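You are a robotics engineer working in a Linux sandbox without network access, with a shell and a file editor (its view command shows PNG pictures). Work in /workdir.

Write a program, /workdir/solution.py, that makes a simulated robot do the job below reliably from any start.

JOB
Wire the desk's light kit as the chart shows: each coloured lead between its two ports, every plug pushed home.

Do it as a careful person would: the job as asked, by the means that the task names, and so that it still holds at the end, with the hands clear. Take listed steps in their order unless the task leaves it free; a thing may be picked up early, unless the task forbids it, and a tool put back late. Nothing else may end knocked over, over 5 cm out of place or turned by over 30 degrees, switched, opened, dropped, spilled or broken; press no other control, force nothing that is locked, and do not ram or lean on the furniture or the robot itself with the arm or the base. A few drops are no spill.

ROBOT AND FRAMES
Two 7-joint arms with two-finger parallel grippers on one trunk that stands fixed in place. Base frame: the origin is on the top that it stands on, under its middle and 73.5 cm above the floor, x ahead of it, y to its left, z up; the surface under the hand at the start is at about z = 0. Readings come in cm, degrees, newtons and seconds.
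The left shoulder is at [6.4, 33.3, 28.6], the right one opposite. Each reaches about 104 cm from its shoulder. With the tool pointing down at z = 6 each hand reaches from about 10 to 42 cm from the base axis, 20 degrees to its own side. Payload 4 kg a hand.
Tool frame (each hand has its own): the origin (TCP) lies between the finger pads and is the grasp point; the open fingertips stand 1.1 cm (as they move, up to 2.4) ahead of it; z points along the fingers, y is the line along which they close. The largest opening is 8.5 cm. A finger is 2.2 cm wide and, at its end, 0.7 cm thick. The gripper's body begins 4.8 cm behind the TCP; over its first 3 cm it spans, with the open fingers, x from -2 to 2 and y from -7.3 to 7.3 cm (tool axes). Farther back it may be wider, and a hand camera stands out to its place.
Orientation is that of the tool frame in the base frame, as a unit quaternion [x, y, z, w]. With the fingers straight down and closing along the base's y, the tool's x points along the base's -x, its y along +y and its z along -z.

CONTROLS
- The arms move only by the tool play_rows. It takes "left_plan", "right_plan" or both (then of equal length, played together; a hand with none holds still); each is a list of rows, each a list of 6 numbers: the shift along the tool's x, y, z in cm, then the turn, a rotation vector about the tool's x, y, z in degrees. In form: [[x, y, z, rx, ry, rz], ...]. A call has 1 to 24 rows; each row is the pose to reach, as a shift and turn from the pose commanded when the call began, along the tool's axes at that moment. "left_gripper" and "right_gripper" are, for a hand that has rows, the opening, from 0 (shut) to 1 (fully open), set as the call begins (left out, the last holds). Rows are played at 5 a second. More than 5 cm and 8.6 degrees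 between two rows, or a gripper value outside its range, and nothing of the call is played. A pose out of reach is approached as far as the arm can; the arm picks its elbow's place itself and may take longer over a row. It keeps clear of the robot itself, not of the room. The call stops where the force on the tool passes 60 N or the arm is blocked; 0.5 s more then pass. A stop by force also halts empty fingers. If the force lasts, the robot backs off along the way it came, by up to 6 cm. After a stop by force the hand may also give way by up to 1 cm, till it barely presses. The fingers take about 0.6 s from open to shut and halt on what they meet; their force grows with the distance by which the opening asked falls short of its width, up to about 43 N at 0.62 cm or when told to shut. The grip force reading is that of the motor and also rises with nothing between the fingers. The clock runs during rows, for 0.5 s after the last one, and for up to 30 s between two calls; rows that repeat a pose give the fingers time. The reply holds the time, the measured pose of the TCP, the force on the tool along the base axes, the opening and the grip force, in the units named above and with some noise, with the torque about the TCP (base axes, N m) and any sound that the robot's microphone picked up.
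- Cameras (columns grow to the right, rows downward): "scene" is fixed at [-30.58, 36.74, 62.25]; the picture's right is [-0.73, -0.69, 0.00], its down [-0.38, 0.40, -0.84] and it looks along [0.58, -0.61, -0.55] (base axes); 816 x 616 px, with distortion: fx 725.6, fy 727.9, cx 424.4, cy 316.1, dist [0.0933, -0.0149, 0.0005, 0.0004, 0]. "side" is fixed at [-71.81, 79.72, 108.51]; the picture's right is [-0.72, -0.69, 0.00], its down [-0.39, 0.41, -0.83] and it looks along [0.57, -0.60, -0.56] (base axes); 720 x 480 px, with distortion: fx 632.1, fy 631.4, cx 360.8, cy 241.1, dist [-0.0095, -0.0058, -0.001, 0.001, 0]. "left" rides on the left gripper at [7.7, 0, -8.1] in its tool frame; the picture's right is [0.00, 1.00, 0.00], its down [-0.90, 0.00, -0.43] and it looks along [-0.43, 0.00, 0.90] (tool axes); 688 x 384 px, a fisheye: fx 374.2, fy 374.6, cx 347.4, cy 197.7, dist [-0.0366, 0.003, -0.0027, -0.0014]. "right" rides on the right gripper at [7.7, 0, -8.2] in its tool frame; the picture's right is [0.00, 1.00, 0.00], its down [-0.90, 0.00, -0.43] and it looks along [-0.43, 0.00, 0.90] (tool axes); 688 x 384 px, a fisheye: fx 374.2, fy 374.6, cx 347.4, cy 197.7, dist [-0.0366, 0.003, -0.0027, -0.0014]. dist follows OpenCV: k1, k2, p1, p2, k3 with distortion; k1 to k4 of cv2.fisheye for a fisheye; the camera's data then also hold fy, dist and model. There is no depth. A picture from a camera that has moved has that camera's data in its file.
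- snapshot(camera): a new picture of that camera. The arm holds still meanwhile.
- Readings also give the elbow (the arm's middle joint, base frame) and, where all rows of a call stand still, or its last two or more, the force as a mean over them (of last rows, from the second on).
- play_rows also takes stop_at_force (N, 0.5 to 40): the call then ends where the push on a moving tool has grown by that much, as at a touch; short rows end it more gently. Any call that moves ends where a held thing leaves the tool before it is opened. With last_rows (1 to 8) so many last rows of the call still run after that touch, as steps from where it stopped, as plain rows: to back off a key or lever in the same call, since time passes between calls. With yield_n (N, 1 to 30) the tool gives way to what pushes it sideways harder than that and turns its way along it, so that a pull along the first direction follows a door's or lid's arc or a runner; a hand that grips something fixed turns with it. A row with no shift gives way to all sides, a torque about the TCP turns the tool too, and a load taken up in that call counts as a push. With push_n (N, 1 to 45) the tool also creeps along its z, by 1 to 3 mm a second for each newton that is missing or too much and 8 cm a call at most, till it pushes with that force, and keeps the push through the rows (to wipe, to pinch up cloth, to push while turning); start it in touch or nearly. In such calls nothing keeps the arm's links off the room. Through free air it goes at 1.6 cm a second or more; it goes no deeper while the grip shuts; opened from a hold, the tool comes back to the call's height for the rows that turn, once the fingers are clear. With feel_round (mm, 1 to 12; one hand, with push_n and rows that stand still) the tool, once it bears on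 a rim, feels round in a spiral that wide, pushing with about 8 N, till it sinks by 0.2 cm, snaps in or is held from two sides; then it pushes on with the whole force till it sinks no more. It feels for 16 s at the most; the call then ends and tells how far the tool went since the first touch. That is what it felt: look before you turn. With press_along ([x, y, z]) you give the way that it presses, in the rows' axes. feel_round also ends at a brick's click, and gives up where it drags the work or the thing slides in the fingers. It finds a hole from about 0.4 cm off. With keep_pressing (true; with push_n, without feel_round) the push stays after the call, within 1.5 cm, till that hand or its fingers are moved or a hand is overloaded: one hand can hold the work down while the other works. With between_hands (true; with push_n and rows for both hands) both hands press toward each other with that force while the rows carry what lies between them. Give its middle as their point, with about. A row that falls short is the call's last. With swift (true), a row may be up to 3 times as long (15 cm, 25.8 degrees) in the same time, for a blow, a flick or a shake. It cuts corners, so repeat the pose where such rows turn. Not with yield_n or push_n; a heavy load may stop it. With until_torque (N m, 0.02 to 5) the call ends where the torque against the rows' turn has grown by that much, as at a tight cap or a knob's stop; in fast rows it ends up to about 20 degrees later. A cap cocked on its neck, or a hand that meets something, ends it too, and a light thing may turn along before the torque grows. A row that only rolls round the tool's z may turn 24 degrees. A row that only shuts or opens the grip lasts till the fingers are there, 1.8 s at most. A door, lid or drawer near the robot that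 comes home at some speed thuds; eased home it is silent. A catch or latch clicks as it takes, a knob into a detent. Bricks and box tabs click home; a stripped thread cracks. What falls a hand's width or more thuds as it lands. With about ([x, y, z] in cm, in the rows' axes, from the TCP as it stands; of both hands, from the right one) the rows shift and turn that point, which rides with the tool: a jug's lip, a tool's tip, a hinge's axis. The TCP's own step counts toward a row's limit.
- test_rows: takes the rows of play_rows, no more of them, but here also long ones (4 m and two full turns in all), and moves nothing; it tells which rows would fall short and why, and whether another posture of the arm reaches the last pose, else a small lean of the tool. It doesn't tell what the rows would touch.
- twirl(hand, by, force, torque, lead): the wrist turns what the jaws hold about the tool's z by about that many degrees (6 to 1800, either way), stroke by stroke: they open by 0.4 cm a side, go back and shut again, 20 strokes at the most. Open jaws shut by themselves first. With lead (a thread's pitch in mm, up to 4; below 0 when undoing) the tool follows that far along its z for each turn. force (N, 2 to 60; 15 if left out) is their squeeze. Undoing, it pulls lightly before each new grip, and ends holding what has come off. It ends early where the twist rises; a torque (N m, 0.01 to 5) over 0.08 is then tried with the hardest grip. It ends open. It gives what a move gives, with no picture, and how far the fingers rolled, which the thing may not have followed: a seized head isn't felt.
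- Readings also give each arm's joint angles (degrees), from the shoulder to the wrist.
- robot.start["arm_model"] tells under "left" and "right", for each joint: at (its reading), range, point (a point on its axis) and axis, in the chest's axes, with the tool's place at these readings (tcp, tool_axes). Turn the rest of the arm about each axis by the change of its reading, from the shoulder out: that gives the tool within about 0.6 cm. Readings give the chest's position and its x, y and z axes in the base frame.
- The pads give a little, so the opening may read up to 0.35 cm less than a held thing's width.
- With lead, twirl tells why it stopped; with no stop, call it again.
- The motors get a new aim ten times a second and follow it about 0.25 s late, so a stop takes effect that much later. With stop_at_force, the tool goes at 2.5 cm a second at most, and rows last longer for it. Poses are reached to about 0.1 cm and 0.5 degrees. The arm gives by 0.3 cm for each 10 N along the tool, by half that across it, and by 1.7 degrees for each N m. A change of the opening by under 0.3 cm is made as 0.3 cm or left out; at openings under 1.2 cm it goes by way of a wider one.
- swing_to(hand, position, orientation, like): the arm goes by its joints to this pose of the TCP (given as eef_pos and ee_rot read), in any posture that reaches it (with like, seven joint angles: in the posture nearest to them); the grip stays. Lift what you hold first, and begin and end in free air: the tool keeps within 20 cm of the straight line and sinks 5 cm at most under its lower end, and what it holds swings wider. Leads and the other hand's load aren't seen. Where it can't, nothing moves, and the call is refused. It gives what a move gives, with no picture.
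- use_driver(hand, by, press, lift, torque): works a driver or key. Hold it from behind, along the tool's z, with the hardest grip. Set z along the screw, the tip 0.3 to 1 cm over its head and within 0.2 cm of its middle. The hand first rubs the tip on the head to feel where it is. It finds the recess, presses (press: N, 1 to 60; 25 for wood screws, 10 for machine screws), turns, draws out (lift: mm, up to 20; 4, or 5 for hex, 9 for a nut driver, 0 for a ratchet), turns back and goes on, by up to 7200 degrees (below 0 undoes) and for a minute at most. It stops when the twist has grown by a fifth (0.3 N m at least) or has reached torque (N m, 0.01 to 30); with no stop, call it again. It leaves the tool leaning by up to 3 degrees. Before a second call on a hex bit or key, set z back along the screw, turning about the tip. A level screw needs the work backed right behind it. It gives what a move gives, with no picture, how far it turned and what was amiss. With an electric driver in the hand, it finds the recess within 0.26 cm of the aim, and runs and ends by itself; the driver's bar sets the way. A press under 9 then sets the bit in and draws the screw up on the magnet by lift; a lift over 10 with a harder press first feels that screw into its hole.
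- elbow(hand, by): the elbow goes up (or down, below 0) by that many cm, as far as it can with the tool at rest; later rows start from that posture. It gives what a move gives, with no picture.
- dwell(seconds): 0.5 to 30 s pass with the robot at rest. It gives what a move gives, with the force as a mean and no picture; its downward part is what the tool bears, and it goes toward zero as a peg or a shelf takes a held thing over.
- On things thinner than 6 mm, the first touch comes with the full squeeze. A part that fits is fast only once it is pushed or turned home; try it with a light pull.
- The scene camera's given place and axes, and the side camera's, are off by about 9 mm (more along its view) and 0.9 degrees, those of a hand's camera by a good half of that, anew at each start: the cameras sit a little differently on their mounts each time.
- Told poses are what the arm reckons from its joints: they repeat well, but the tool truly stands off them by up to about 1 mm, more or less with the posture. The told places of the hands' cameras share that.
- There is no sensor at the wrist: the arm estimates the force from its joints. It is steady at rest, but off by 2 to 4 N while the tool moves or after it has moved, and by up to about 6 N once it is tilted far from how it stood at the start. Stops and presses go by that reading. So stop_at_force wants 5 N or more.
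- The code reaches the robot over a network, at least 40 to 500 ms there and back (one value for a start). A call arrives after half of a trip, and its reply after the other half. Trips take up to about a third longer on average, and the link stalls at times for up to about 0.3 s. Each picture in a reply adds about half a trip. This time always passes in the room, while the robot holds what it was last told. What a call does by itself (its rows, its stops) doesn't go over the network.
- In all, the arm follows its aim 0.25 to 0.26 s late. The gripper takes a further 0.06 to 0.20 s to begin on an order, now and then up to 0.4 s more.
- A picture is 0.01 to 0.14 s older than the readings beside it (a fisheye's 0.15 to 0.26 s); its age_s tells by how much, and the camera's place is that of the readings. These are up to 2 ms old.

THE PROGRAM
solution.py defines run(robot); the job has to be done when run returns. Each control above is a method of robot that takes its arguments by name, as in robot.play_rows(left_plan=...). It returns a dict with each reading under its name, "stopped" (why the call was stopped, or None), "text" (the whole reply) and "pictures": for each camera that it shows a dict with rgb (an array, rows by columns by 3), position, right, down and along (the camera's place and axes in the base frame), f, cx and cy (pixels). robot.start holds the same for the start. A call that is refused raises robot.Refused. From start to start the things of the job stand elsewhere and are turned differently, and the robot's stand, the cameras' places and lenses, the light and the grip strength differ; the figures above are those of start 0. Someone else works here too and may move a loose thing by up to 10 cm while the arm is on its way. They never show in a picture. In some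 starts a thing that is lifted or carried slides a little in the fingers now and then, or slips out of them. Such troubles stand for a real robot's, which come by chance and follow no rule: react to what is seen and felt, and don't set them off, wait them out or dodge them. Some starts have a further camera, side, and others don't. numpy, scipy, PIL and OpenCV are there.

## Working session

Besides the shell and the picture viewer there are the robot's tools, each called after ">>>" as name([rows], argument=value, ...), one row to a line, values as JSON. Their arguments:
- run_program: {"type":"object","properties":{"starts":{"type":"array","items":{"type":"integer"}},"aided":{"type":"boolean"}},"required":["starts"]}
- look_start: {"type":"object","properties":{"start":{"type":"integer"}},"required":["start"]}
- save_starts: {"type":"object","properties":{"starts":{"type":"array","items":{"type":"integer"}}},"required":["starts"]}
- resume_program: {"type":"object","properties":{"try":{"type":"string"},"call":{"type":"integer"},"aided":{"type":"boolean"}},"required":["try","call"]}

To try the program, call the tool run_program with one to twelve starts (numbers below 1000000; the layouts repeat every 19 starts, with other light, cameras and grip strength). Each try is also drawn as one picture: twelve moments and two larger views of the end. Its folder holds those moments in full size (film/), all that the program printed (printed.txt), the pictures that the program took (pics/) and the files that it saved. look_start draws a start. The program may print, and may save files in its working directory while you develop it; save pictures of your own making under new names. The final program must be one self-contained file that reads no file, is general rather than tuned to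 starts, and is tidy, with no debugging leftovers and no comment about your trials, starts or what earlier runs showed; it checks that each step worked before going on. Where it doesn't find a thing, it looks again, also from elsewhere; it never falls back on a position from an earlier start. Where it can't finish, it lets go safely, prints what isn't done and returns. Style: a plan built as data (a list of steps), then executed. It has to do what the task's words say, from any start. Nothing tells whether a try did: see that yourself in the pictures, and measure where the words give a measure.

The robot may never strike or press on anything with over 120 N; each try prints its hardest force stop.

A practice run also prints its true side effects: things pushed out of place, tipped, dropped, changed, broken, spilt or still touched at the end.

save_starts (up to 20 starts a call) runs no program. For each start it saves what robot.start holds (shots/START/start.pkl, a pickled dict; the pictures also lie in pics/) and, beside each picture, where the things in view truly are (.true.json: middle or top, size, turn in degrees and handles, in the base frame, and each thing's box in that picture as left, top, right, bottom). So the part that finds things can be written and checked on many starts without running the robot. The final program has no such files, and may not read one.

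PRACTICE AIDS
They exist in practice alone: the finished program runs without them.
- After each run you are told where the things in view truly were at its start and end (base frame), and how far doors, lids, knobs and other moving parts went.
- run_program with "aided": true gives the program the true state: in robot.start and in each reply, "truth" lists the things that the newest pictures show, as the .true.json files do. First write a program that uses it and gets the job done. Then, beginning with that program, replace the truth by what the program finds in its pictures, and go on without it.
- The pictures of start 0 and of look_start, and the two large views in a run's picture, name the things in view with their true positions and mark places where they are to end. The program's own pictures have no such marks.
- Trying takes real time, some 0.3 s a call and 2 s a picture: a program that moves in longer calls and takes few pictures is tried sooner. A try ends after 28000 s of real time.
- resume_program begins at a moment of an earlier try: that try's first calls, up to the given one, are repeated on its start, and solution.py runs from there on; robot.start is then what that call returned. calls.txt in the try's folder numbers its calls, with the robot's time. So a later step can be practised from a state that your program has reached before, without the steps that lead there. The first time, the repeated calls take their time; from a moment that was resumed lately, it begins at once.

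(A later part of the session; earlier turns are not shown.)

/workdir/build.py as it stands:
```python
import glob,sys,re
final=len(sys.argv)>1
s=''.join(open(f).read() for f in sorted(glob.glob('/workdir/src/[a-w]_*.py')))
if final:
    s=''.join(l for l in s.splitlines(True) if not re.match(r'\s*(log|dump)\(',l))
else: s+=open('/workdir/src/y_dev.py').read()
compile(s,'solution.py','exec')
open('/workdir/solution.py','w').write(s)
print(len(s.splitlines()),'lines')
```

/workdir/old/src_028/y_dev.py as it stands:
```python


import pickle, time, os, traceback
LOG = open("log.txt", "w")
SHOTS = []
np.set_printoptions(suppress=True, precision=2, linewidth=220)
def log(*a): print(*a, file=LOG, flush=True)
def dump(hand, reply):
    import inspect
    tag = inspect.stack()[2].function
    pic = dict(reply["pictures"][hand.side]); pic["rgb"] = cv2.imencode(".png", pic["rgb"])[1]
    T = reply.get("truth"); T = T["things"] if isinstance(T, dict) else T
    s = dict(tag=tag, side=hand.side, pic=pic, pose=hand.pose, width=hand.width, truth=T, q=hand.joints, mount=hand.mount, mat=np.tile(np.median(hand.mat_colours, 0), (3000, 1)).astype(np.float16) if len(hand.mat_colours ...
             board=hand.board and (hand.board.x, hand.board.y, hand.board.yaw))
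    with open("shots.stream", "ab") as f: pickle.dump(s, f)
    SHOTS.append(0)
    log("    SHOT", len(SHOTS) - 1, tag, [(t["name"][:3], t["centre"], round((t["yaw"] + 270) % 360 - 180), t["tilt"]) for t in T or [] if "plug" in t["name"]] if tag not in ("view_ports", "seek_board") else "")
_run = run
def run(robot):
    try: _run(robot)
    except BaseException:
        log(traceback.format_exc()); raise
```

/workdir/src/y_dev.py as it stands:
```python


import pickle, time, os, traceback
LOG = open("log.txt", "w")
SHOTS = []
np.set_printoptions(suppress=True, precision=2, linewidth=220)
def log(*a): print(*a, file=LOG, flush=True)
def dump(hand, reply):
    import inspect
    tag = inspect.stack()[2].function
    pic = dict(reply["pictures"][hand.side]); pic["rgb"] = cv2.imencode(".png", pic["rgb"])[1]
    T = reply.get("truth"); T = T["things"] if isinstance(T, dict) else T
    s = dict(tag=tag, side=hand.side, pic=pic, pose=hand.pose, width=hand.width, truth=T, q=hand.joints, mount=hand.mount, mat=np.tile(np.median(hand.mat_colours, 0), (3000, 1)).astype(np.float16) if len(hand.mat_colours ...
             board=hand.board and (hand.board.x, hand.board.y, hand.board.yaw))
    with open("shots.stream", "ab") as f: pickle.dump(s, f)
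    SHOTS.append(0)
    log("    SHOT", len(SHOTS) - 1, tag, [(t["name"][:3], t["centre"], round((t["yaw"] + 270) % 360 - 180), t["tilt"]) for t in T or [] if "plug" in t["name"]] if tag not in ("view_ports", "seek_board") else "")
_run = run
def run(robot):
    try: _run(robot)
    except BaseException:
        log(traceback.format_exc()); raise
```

>>> run_program(starts=[405,409,399,401,403,404,406,407,410,411,414,416])

```text
start 405: the program ran to its end; ended at 650 s after 279 calls; force stops 0; side effects: none; picture: runs/028_start405/film.png
truly, at the start (base frame, cm): black lead middle [27.8, 6.2, 0.3]; black plug middle [30.5, 18.4, 0.6], turned -17.0 degrees; black plug middle [30.6, -6.0, 0.6], turned -163.0 degrees; red lead middle [18.4, 9.3, 0.3]; red plug middle [21.3, 21.4, 0.7], turned -18.0 degrees; red plug middle [20.9, -3.0, 0.7], turned -164.0 degrees; yellow lead middle [15.3, -25.3, 0.3]; yellow plug middle [14.4, -12.9, 0.7], turned 0.0 degrees; yellow plug middle [21.4, -36.2, 0.7], turned -146.0 degrees; blue lead middle [25.9, -25.3, 0.3]; blue plug middle [29.5, -13.3, 0.7], turned -22.0 degrees; blue plug middle [27.7, -37.6, 0.7], turned -167.0 degrees; amber bulb middle [41.5, -51.3, 4.7], turned -90.0 degrees; white bulb middle [33.5, -51.3, 4.7], turned -90.0 degrees; end cap middle [42.5, -57.8, 1.4], turned -90.0 degrees; amber bulb middle [25.5, -51.3, 4.7], turned -90.0 degrees
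truly, at the end (base frame, cm): black lead middle [23.9, 11.6, 3.0]; black plug middle [31.0, 16.0, 3.7], turned -90.0 degrees; black plug middle [31.0, 7.2, 3.7], turned -90.0 degrees; red lead middle [23.9, -2.6, 2.8]; red plug middle [31.0, 1.2, 3.6], turned -90.0 degrees; red plug middle [31.0, -6.5, 3.7], turned -90.0 degrees; yellow lead middle [24.1, -16.5, 3.0]; yellow plug middle [31.0, -11.0, 3.7], turned -90.0 degrees; yellow plug middle [31.0, -22.0, 3.7], turned -90.0 degrees; blue lead middle [24.4, -21.9, 2.8]; blue plug middle [31.0, -15.5, 3.7], turned -90.0 degrees; blue plug middle [31.0, -28.1, 3.7], turned -90.0 degrees; amber bulb middle [25.5, -51.3, 4.7], turned -90.0 degrees; white bulb middle [33.5, -51.3, 4.7], turned -90.0 degrees; white bulb middle [17.5, -51.3, 4.7], turned -90.0 degrees; amber bulb middle [41.5, -51.3, 4.7], turned -90.0 degrees
All four leads are wired as the chart shows, with every plug home.

start 409: the program ran to its end; ended at 646 s after 279 calls; force stops 0; side effects: none; picture: runs/028_start409/film.png
truly, at the start (base frame, cm): black lead middle [12.2, 0.8, 0.3]; black plug middle [13.8, 13.2, 0.6], turned -10.0 degrees; black plug middle [15.9, -11.1, 0.7], turned -158.0 degrees; red lead middle [18.4, 6.2, 0.3]; red plug middle [18.1, 18.7, 0.7], turned -3.0 degrees; red plug middle [24.0, -4.9, 0.7], turned -149.0 degrees; yellow lead middle [14.2, -15.3, 0.3]; yellow plug middle [17.9, -3.4, 0.7], turned -22.0 degrees; yellow plug middle [15.9, -27.7, 0.7], turned -168.0 degrees; blue lead middle [22.8, -26.0, 0.3]; blue plug middle [26.1, -13.9, 0.7], turned -20.0 degrees; blue plug middle [24.9, -38.3, 0.7], turned -166.0 degrees; white bulb middle [33.5, -51.3, 4.7], turned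 -90.0 degrees; amber bulb middle [41.5, -51.3, 4.7], turned -90.0 degrees; amber bulb middle [25.5, -51.3, 4.7], turned -90.0 degrees; white bulb middle [17.5, -51.3, 4.7], turned -90.0 degrees
truly, at the end (base frame, cm): black lead middle [23.9, 11.6, 3.0]; black plug middle [31.0, 16.0, 3.7], turned -90.0 degrees; black plug middle [31.0, 7.2, 3.7], turned -90.0 degrees; red lead middle [24.0, -2.9, 3.0]; red plug middle [31.0, 1.2, 3.7], turned -90.0 degrees; red plug middle [31.0, -6.5, 3.7], turned -90.0 degrees; yellow lead middle [24.1, -16.5, 3.0]; yellow plug middle [31.0, -11.0, 3.7], turned -90.0 degrees; yellow plug middle [31.0, -22.0, 3.7], turned -90.0 degrees; blue lead middle [24.4, -21.8, 2.8]; blue plug middle [31.0, -15.5, 3.7], turned -90.0 degrees; blue plug middle [31.0, -28.1, 3.7], turned -90.0 degrees; amber bulb middle [25.5, -51.3, 4.7], turned -90.0 degrees; white bulb middle [33.5, -51.3, 4.7], turned -90.0 degrees; white bulb middle [17.5, -51.3, 4.7], turned -90.0 degrees; amber bulb middle [41.5, -51.3, 4.7], turned -90.0 degrees
All four leads are wired as the chart shows, with every plug home.

start 399: the program ran to its end; ended at 566 s after 277 calls; force stops 0; side effects: none; picture: runs/028_start399/film.png
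truly, at the start (base frame, cm): black lead middle [15.4, -0.6, 0.3]; black plug middle [17.2, 11.8, 0.6], turned -13.0 degrees; black plug middle [19.2, -12.5, 0.6], turned -158.0 degrees; red lead middle [21.1, 1.2, 0.3]; red plug middle [23.9, 13.4, 0.7], turned -17.0 degrees; red plug middle [23.9, -11.0, 0.7], turned -163.0 degrees; yellow lead middle [18.2, -31.8, 0.3]; yellow plug middle [19.9, -19.5, 0.7], turned -12.0 degrees; yellow plug middle [22.0, -43.8, 0.7], turned -158.0 degrees; blue lead middle [26.5, -16.4, 0.3]; blue plug middle [29.9, -4.3, 0.7], turned -20.0 degrees; blue plug middle [28.6, -28.7, 0.7], turned -166.0 degrees; amber bulb middle [41.5, -56.3, 4.7], turned -90.0 degrees; white bulb middle [33.5, -56.3, 4.7], turned -90.0 degrees; end cap middle [42.5, -62.8, 1.4], turned -90.0 degrees; amber bulb middle [25.5, -56.3, 4.7], turned -90.0 degrees
truly, at the end (base frame, cm): black lead middle [23.9, 6.6, 3.0]; black plug middle [31.0, 11.0, 3.7], turned -90.0 degrees; black plug middle [31.0, 2.2, 3.7], turned -90.0 degrees; red lead middle [23.9, -7.6, 3.0]; red plug middle [31.0, -3.8, 3.7], turned -90.0 degrees; red plug middle [31.0, -11.5, 3.7], turned -90.0 degrees; yellow lead middle [24.1, -21.6, 2.8]; yellow plug middle [31.0, -16.0, 3.7], turned -90.0 degrees; yellow plug middle [31.0, -27.0, 3.7], turned -90.0 degrees; blue lead middle [24.3, -26.8, 3.0]; blue plug middle [31.0, -20.5, 3.7], turned -90.0 degrees; blue plug middle [31.0, -33.1, 3.7], turned -90.0 degrees; amber bulb middle [25.5, -56.3, 4.7], turned -90.0 degrees; white bulb middle [33.5, -56.3, 4.7], turned -90.0 degrees; white bulb middle [17.5, -56.3, 4.7], turned -90.0 degrees; amber bulb middle [41.5, -56.3, 4.7], turned -90.0 degrees
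All four leads are wired as the chart shows, with every plug home.

start 401: the program ran to its end; ended at 547 s after 259 calls; force stops 0; side effects: none; picture: runs/028_start401/film.png
truly, at the start (base frame, cm): black lead middle [27.3, 5.8, 0.3]; black plug middle [29.4, 18.1, 0.6], turned -14.0 degrees; black plug middle [30.6, -6.2, 0.6], turned -160.0 degrees; red lead middle [11.0, -6.7, 0.4]; red plug middle [11.2, 5.8, 0.7], turned -5.0 degrees; red plug middle [16.3, -18.0, 0.7], turned -150.0 degrees; yellow lead middle [13.4, -20.1, 0.3]; yellow plug middle [18.4, -8.7, 0.7], turned -28.0 degrees; yellow plug middle [13.7, -32.6, 0.7], turned -174.0 degrees; blue lead middle [22.2, -24.7, 0.3]; blue plug middle [24.1, -12.3, 0.7], turned -13.0 degrees; blue plug middle [25.8, -36.6, 0.7], turned -159.0 degrees; amber bulb middle [41.5, -51.3, 4.7], turned -90.0 degrees; white bulb middle [33.5, -51.3, 4.7], turned -90.0 degrees; end cap middle [42.5, -57.8, 1.4], turned -90.0 degrees; amber bulb middle [25.5, -51.3, 4.7], turned -90.0 degrees
truly, at the end (base frame, cm): black lead middle [23.9, 11.6, 3.0]; black plug middle [31.0, 16.0, 3.7], turned -90.0 degrees; black plug middle [31.0, 7.2, 3.7], turned -90.0 degrees; red lead middle [23.9, -2.7, 3.0]; red plug middle [31.0, 1.2, 3.7], turned -89.0 degrees; red plug middle [31.0, -6.5, 3.7], turned -90.0 degrees; yellow lead middle [24.1, -16.2, 3.0]; yellow plug middle [31.0, -11.0, 3.7], turned -90.0 degrees; yellow plug middle [31.0, -22.0, 3.7], turned -90.0 degrees; blue lead middle [24.4, -21.9, 2.8]; blue plug middle [31.0, -15.5, 3.7], turned -90.0 degrees; blue plug middle [31.0, -28.1, 3.7], turned -90.0 degrees; amber bulb middle [25.5, -51.3, 4.7], turned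 -90.0 degrees; white bulb middle [33.5, -51.3, 4.7], turned -90.0 degrees; white bulb middle [17.5, -51.3, 4.7], turned -90.0 degrees; amber bulb middle [41.5, -51.3, 4.7], turned -90.0 degrees
All four leads are wired as the chart shows, with every plug home.

start 403: the program ran to its end; ended at 558 s after 261 calls; force stops 0; side effects: none; picture: runs/028_start403/film.png
truly, at the start (base frame, cm): black lead middle [15.2, -5.8, 0.3]; black plug middle [23.5, 3.5, 0.6], turned -46.0 degrees; black plug middle [11.7, -17.8, 0.6], turned 168.0 degrees; red lead middle [9.0, -6.1, 0.3]; red plug middle [16.2, 4.1, 0.7], turned -40.0 degrees; red plug middle [6.9, -18.4, 0.7], turned 175.0 degrees; yellow lead middle [16.4, -16.0, 0.3]; yellow plug middle [19.4, -3.9, 0.7], turned -19.0 degrees; yellow plug middle [18.8, -28.3, 0.7], turned -164.0 degrees; blue lead middle [20.8, -25.5, 0.3]; blue plug middle [26.4, -14.7, 0.7], turned -33.0 degrees; blue plug middle [19.6, -38.1, 0.7], turned -179.0 degrees; white bulb middle [33.5, -51.3, 4.7], turned -90.0 degrees; amber bulb middle [41.5, -51.3, 4.7], turned -90.0 degrees; amber bulb middle [25.5, -51.3, 4.7], turned -90.0 degrees; white bulb middle [17.5, -51.3, 4.7], turned -90.0 degrees
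truly, at the end (base frame, cm): black lead middle [23.9, 11.8, 2.9]; black plug middle [31.0, 16.0, 3.7], turned -90.0 degrees; black plug middle [31.0, 7.2, 3.7], turned -90.0 degrees; red lead middle [23.9, -2.6, 3.0]; red plug middle [31.0, 1.2, 3.7], turned -90.0 degrees; red plug middle [31.0, -6.5, 3.7], turned -90.0 degrees; yellow lead middle [24.1, -16.5, 3.0]; yellow plug middle [31.0, -11.0, 3.7], turned -90.0 degrees; yellow plug middle [31.0, -22.0, 3.7], turned -90.0 degrees; blue lead middle [24.5, -21.1, 2.9]; blue plug middle [31.0, -15.5, 3.7], turned -90.0 degrees; blue plug middle [31.0, -28.1, 3.7], turned -90.0 degrees; amber bulb middle [25.5, -51.3, 4.7], turned -90.0 degrees; white bulb middle [33.5, -51.3, 4.7], turned -90.0 degrees; white bulb middle [17.5, -51.3, 4.7], turned -90.0 degrees; amber bulb middle [41.5, -51.3, 4.7], turned -90.0 degrees
All four leads are wired as the chart shows, with every plug home.

start 404: the program ran to its end; ended at 690 s after 320 calls; force stops 0; side effects: none; picture: runs/028_start404/film.png
truly, at the start (base frame, cm): black lead middle [27.0, 7.1, 0.3]; black plug middle [30.1, 19.1, 0.6], turned -19.0 degrees; black plug middle [29.4, -5.2, 0.6], turned -164.0 degrees; red lead middle [12.8, -0.8, 0.3]; red plug middle [20.2, 9.3, 0.7], turned -41.0 degrees; red plug middle [10.4, -13.0, 0.7], turned 174.0 degrees; yellow lead middle [21.3, -19.4, 0.5]; yellow plug middle [19.2, -7.2, 0.7], turned 4.0 degrees; yellow plug middle [29.1, -29.1, 0.7], turned -135.0 degrees; blue lead middle [19.6, -22.7, 0.3]; blue plug middle [26.9, -12.6, 0.7], turned -38.0 degrees; blue plug middle [17.2, -35.0, 0.7], turned 175.0 degrees; white bulb middle [33.5, -51.3, 4.7], turned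 -90.0 degrees; amber bulb middle [41.5, -51.3, 4.7], turned -90.0 degrees; amber bulb middle [25.5, -51.3, 4.7], turned -90.0 degrees; bulb holder middle [29.5, -51.3, 1.3], turned -90.0 degrees
truly, at the end (base frame, cm): black lead middle [23.9, 11.6, 3.0]; black plug middle [31.0, 16.0, 3.7], turned -90.0 degrees; black plug middle [31.0, 7.2, 3.7], turned -90.0 degrees; red lead middle [23.8, -2.6, 2.9]; red plug middle [31.0, 1.2, 3.7], turned -91.0 degrees; red plug middle [31.0, -6.5, 3.7], turned -90.0 degrees; yellow lead middle [24.1, -16.5, 2.9]; yellow plug middle [31.0, -11.0, 3.7], turned -90.0 degrees; yellow plug middle [31.0, -22.0, 3.6], turned -90.0 degrees; blue lead middle [24.4, -21.6, 2.6]; blue plug middle [31.0, -15.5, 3.6], turned -90.0 degrees; blue plug middle [31.0, -28.1, 3.7], turned -90.0 degrees; amber bulb middle [25.5, -51.3, 4.7], turned -90.0 degrees; white bulb middle [33.5, -51.3, 4.7], turned -90.0 degrees; white bulb middle [17.5, -51.3, 4.7], turned -90.0 degrees; amber bulb middle [41.5, -51.3, 4.7], turned -90.0 degrees
All four leads are wired as the chart shows, with every plug home.

start 406: the program ran to its end; ended at 637 s after 277 calls; force stops 0; side effects: none; picture: runs/028_start406/film.png
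truly, at the start (base frame, cm): black lead middle [26.3, 7.2, 0.3]; black plug middle [29.4, 19.3, 0.6], turned -19.0 degrees; black plug middle [28.8, -5.1, 0.6], turned -164.0 degrees; red lead middle [12.0, 0.0, 0.3]; red plug middle [19.6, 10.0, 0.7], turned -42.0 degrees; red plug middle [9.4, -12.2, 0.7], turned 172.0 degrees; yellow lead middle [14.3, -17.2, 0.3]; yellow plug middle [17.9, -5.2, 0.7], turned -21.0 degrees; yellow plug middle [16.3, -29.5, 0.7], turned -167.0 degrees; blue lead middle [25.2, -25.1, 0.3]; blue plug middle [25.5, -12.6, 0.7], turned -6.0 degrees; blue plug middle [30.2, -36.5, 0.7], turned -152.0 degrees; white bulb middle [33.5, -51.3, 4.7], turned -90.0 degrees; amber bulb middle [41.5, -51.3, 4.7], turned -90.0 degrees; amber bulb middle [25.5, -51.3, 4.7], turned -90.0 degrees; castor socket middle [33.0, 25.0, 2.0], turned -90.0 degrees
truly, at the end (base frame, cm): black lead middle [23.9, 11.5, 3.0]; black plug middle [31.0, 16.0, 3.7], turned -90.0 degrees; black plug middle [31.0, 7.2, 3.7], turned -90.0 degrees; red lead middle [23.9, -2.8, 3.0]; red plug middle [31.0, 1.2, 3.7], turned -90.0 degrees; red plug middle [31.0, -6.5, 3.7], turned -90.0 degrees; yellow lead middle [24.1, -16.5, 3.1]; yellow plug middle [31.0, -11.0, 3.7], turned -89.0 degrees; yellow plug middle [31.0, -22.0, 3.7], turned -90.0 degrees; blue lead middle [24.4, -21.8, 2.9]; blue plug middle [31.0, -15.5, 3.7], turned -90.0 degrees; blue plug middle [31.0, -28.1, 3.7], turned -90.0 degrees; amber bulb middle [25.5, -51.3, 4.7], turned -90.0 degrees; white bulb middle [33.5, -51.3, 4.7], turned -90.0 degrees; white bulb middle [17.5, -51.3, 4.7], turned -90.0 degrees; amber bulb middle [41.5, -51.3, 4.7], turned -90.0 degrees
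All four leads are wired as the chart shows, with every plug home.

start 407: the program ran to its end; ended at 653 s after 306 calls; force stops 0; side effects: none; picture: runs/028_start407/film.png
truly, at the start (base frame, cm): black lead middle [27.5, -8.2, 0.3]; black plug middle [30.1, 4.0, 0.6], turned -17.0 degrees; black plug middle [30.4, -20.4, 0.6], turned -162.0 degrees; red lead middle [11.8, -13.7, 0.3]; red plug middle [16.7, -2.2, 0.7], turned -27.0 degrees; red plug middle [12.4, -26.2, 0.7], turned -173.0 degrees; yellow lead middle [14.6, -31.5, 0.3]; yellow plug middle [19.5, -20.1, 0.7], turned -28.0 degrees; yellow plug middle [15.0, -44.0, 0.7], turned -173.0 degrees; blue lead middle [24.9, -40.6, 0.3]; blue plug middle [26.5, -28.3, 0.7], turned -12.0 degrees; blue plug middle [28.7, -52.5, 0.7], turned -158.0 degrees; castor socket middle [37.6, 14.4, 2.0], turned -90.0 degrees; castor socket middle [33.0, 10.0, 2.0], turned -90.0 degrees; castor socket middle [33.0, 14.4, 2.0], turned -90.0 degrees; socket holder middle [33.0, 12.2, 1.0], turned -90.0 degrees
truly, at the end (base frame, cm): black lead middle [23.9, -3.4, 2.9]; black plug middle [31.0, 1.0, 3.7], turned -90.0 degrees; black plug middle [31.0, -7.8, 3.6], turned -90.0 degrees; red lead middle [23.9, -17.3, 2.8]; red plug middle [31.0, -13.8, 3.7], turned -90.0 degrees; red plug middle [31.0, -21.5, 3.7], turned -90.0 degrees; yellow lead middle [24.1, -31.3, 3.1]; yellow plug middle [31.0, -26.0, 3.7], turned -90.0 degrees; yellow plug middle [31.0, -37.0, 3.7], turned -90.0 degrees; blue lead middle [24.4, -36.8, 2.9]; blue plug middle [31.0, -30.5, 3.7], turned -90.0 degrees; blue plug middle [31.0, -43.1, 3.7], turned -90.0 degrees; amber bulb middle [25.5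, -66.3, 4.7], turned -90.0 degrees; white bulb middle [33.5, -66.3, 4.7], turned -90.0 degrees; white bulb middle [17.5, -66.3, 4.7], turned -90.0 degrees; castor holder middle [29.8, 61.7, 1.7], turned -90.0 degrees
All four leads are wired as the chart shows, with every plug home.

start 410: the program ran to its end; ended at 616 s after 283 calls; force stops 0; side effects: none; picture: runs/028_start410/film.png
truly, at the start (base frame, cm): black lead middle [26.9, -3.0, 0.3]; black plug middle [30.6, 8.9, 0.6], turned -21.0 degrees; black plug middle [28.8, -15.3, 0.6], turned -167.0 degrees; red lead middle [17.5, -3.7, 0.3]; red plug middle [19.8, 8.6, 0.7], turned -15.0 degrees; red plug middle [20.7, -15.8, 0.7], turned -161.0 degrees; yellow lead middle [17.2, -35.7, 0.3]; yellow plug middle [21.8, -24.2, 0.7], turned -24.0 degrees; yellow plug middle [17.9, -48.1, 0.7], turned -171.0 degrees; blue lead middle [18.1, -29.3, 0.5]; blue plug middle [13.9, -17.5, 0.7], turned 14.0 degrees; blue plug middle [26.9, -38.3, 0.7], turned -133.0 degrees; amber bulb middle [41.5, -61.3, 4.7], turned -90.0 degrees; white bulb middle [33.5, -61.3, 4.7], turned -90.0 degrees; amber bulb middle [25.5, -61.3, 4.7], turned -90.0 degrees; bulb holder middle [29.5, -61.3, 1.3], turned -90.0 degrees
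truly, at the end (base frame, cm): black lead middle [23.9, 1.6, 3.0]; black plug middle [31.0, 6.0, 3.7], turned -90.0 degrees; black plug middle [31.0, -2.8, 3.7], turned -90.0 degrees; red lead middle [23.9, -12.6, 2.8]; red plug middle [31.0, -8.8, 3.6], turned -90.0 degrees; red plug middle [31.0, -16.5, 3.7], turned -90.0 degrees; yellow lead middle [24.1, -26.5, 3.0]; yellow plug middle [31.0, -21.0, 3.7], turned -90.0 degrees; yellow plug middle [31.0, -32.0, 3.7], turned -90.0 degrees; blue lead middle [24.4, -31.9, 2.8]; blue plug middle [31.0, -25.5, 3.7], turned -90.0 degrees; blue plug middle [31.0, -38.1, 3.6], turned -90.0 degrees; amber bulb middle [25.5, -61.3, 4.7], turned -90.0 degrees; white bulb middle [33.5, -61.3, 4.7], turned -90.0 degrees; white bulb middle [17.5, -61.3, 4.7], turned -90.0 degrees; amber bulb middle [41.5, -61.3, 4.7], turned -90.0 degrees
All four leads are wired as the chart shows, with every plug home.

start 411: the program ran to its end; ended at 746 s after 307 calls; force stops 0; side effects: none; picture: runs/028_start411/film.png
truly, at the start (base frame, cm): black lead middle [25.0, -13.2, 0.3]; black plug middle [27.8, -1.0, 0.6], turned -17.0 degrees; black plug middle [27.8, -25.4, 0.6], turned -163.0 degrees; red lead middle [18.5, -10.5, 0.3]; red plug middle [23.4, 1.0, 0.7], turned -27.0 degrees; red plug middle [19.1, -23.0, 0.7], turned -173.0 degrees; yellow lead middle [17.6, -45.0, 0.3]; yellow plug middle [19.6, -32.7, 0.7], turned -14.0 degrees; yellow plug middle [21.0, -57.0, 0.7], turned -160.0 degrees; blue lead middle [24.6, -46.1, 0.3]; blue plug middle [29.5, -34.6, 0.7], turned -27.0 degrees; blue plug middle [25.2, -58.5, 0.7], turned -173.0 degrees; amber bulb middle [41.5, -71.3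, 4.7], turned -90.0 degrees; white bulb middle [33.5, -71.3, 4.7], turned -90.0 degrees; amber bulb middle [25.5, -71.3, 4.7], turned -90.0 degrees; end cap middle [42.5, -77.8, 1.4], turned -90.0 degrees
truly, at the end (base frame, cm): black lead middle [23.9, -8.4, 3.0]; black plug middle [31.0, -4.0, 3.7], turned -89.0 degrees; black plug middle [31.0, -12.8, 3.7], turned -90.0 degrees; red lead middle [23.9, -22.5, 2.9]; red plug middle [31.0, -18.8, 3.7], turned -90.0 degrees; red plug middle [31.0, -26.5, 3.7], turned -90.0 degrees; yellow lead middle [24.1, -36.5, 3.0]; yellow plug middle [31.0, -31.0, 3.7], turned -89.0 degrees; yellow plug middle [31.0, -42.0, 3.7], turned -90.0 degrees; blue lead middle [24.4, -41.9, 2.8]; blue plug middle [31.0, -35.5, 3.7], turned -90.0 degrees; blue plug middle [31.0, -48.1, 3.7], turned -90.0 degrees; amber bulb middle [25.5, -71.3, 4.7], turned -90.0 degrees; castor holder middle [29.8, 56.7, 1.7], turned -90.0 degrees; white bulb middle [33.5, -71.3, 4.7], turned -90.0 degrees; white bulb middle [17.5, -71.3, 4.7], turned -90.0 degrees
All four leads are wired as the chart shows, with every plug home.

start 414: the program ran to its end; ended at 671 s after 314 calls; force stops 0; side effects: none; picture: runs/028_start414/film.png
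truly, at the start (base frame, cm): black lead middle [21.9, -3.8, 0.3]; black plug middle [25.0, 8.3, 0.6], turned -19.0 degrees; black plug middle [24.3, -16.0, 0.6], turned -164.0 degrees; red lead middle [8.2, -7.5, 0.3]; red plug middle [7.9, 5.0, 0.7], turned -3.0 degrees; red plug middle [13.9, -18.7, 0.7], turned -149.0 degrees; yellow lead middle [16.1, -35.8, 0.3]; yellow plug middle [18.9, -23.6, 0.7], turned -17.0 degrees; yellow plug middle [18.9, -48.0, 0.7], turned -163.0 degrees; blue lead middle [22.5, -36.9, 0.3]; blue plug middle [24.8, -24.6, 0.7], turned -15.0 degrees; blue plug middle [25.7, -49.0, 0.7], turned -161.0 degrees; amber bulb middle [36.5, -61.3, 4.7], turned -90.0 degrees; white bulb middle [28.5, -61.3, 4.7], turned -90.0 degrees; end cap middle [37.5, -67.8, 1.4], turned -90.0 degrees; amber bulb middle [20.5, -61.3, 4.7], turned -90.0 degrees
truly, at the end (base frame, cm): black lead middle [18.9, 1.6, 3.0]; black plug middle [26.0, 6.0, 3.7], turned -90.0 degrees; black plug middle [26.0, -2.8, 3.7], turned -90.0 degrees; red lead middle [18.9, -12.9, 2.8]; red plug middle [26.0, -8.8, 3.7], turned -90.0 degrees; red plug middle [26.0, -16.5, 3.7], turned -90.0 degrees; yellow lead middle [19.1, -26.7, 2.9]; yellow plug middle [26.0, -21.0, 3.7], turned -90.0 degrees; yellow plug middle [26.0, -32.0, 3.6], turned -90.0 degrees; blue lead middle [19.4, -31.9, 2.7]; blue plug middle [26.0, -25.5, 3.7], turned -90.0 degrees; blue plug middle [26.0, -38.1, 3.7], turned -90.0 degrees; white bulb middle [28.5, -61.3, 4.7], turned -90.0 degrees; amber bulb middle [20.5, -61.3, 4.7], turned -90.0 degrees; amber bulb middle [36.5, -61.3, 4.7], turned -90.0 degrees; white bulb middle [12.5, -61.3, 4.7], turned -90.0 degrees
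All four leads are wired as the chart shows, with every plug home.

start 416: the program ran to its end; ended at 711 s after 314 calls; force stops 0; side effects: none; picture: runs/028_start416/film.png
truly, at the start (base frame, cm): black lead middle [26.3, 5.9, 0.3]; black plug middle [29.4, 18.0, 0.6], turned -16.0 degrees; black plug middle [29.0, -6.1, 0.6], turned -158.0 degrees; red lead middle [23.6, 10.8, 0.5]; red plug middle [22.0, 23.1, 0.7], turned 3.0 degrees; red plug middle [30.6, 0.4, 0.7], turned -142.0 degrees; yellow lead middle [13.1, -16.3, 0.3]; yellow plug middle [17.3, -4.5, 0.7], turned -24.0 degrees; yellow plug middle [14.4, -28.7, 0.7], turned -170.0 degrees; blue lead middle [23.4, -26.8, 0.3]; blue plug middle [26.4, -14.7, 0.7], turned -18.0 degrees; blue plug middle [25.9, -39.1, 0.7], turned -164.0 degrees; amber bulb middle [41.5, -51.3, 4.7], turned -90.0 degrees; white bulb middle [33.5, -51.3, 4.7], turned -90.0 degrees; amber bulb middle [25.5, -51.3, 4.7], turned -90.0 degrees; end cap middle [42.5, -57.8, 1.4], turned -90.0 degrees
truly, at the end (base frame, cm): black lead middle [23.9, 11.6, 3.0]; black plug middle [31.0, 16.0, 3.7], turned -90.0 degrees; black plug middle [31.0, 7.2, 3.7], turned -90.0 degrees; red lead middle [23.9, -2.6, 3.1]; red plug middle [31.0, 1.2, 3.6], turned -90.0 degrees; red plug middle [31.0, -6.5, 3.8], turned -90.0 degrees; yellow lead middle [24.1, -16.5, 2.9]; yellow plug middle [31.0, -11.0, 3.7], turned -90.0 degrees; yellow plug middle [31.0, -22.0, 3.6], turned -90.0 degrees; blue lead middle [24.4, -21.9, 2.8]; blue plug middle [31.0, -15.5, 3.7], turned -90.0 degrees; blue plug middle [31.0, -28.1, 3.7], turned -90.0 degrees; amber bulb middle [25.5, -51.3, 4.7], turned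 -90.0 degrees; white bulb middle [33.5, -51.3, 4.7], turned -90.0 degrees; white bulb middle [17.5, -51.3, 4.7], turned -90.0 degrees; amber bulb middle [41.5, -51.3, 4.7], turned -90.0 degrees
All four leads are wired as the chart shows, with every plug home.
```

```bash
cd /workdir && python sm.py 028 | grep -E '!!|NOCLICK|\|f|tilt' | sed 's/ NOCLICK/X/g' | cut -c1-160; python build.py final && python unused.py; awk 'length>120' solution.py; grep -nE 'log\(|dump\(|open\(|pickle|truth|import |print\(' solution.py; python -c "import solution; print('imports ok')"; cp solution.py old/solution_final_029.py
```

```text
 bla SHIFT>13,7 l 14,-0,-99 F~ o2.5 |aim 0.04,-0.13,-3.1 q0.97 |tilt -7.0 q0.93
 blu STRIP l 19,-38,-90 R o2.8 |tilt -6.3 q0.93 |t0.63 |p-0.13
 blu STRIP l 27,-38,-43 R~ o2.8 r-10 |t0.52 |p0.42X |p0.02
 yel SPOT l 15,-26,-108 R~ o2.8 |t0.44 |p0.31X |p-0.09
 red DIMMER IN l 26,-2,-22 R o2.8 |tilt -6.0 q0.98 |t0.53 |p0.33X |p-0.05
1632 lines
def run
7:from collections import Counter
8:from dataclasses import dataclass, field, replace
9:from functools import cache, cached_property
10:from itertools import product
12:import cv2
13:import numpy as np
14:from scipy import ndimage
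15:from scipy.optimize import least_squares
16:from scipy.spatial.transform import Rotation as Rot
1620:            print(f"{step.__name__}: {setback}")
1630:        print(f"Not done: the {colour} plug is not home in {port}.")
1632:        print("All four leads are wired as the chart shows, with every plug home.")
imports ok
```

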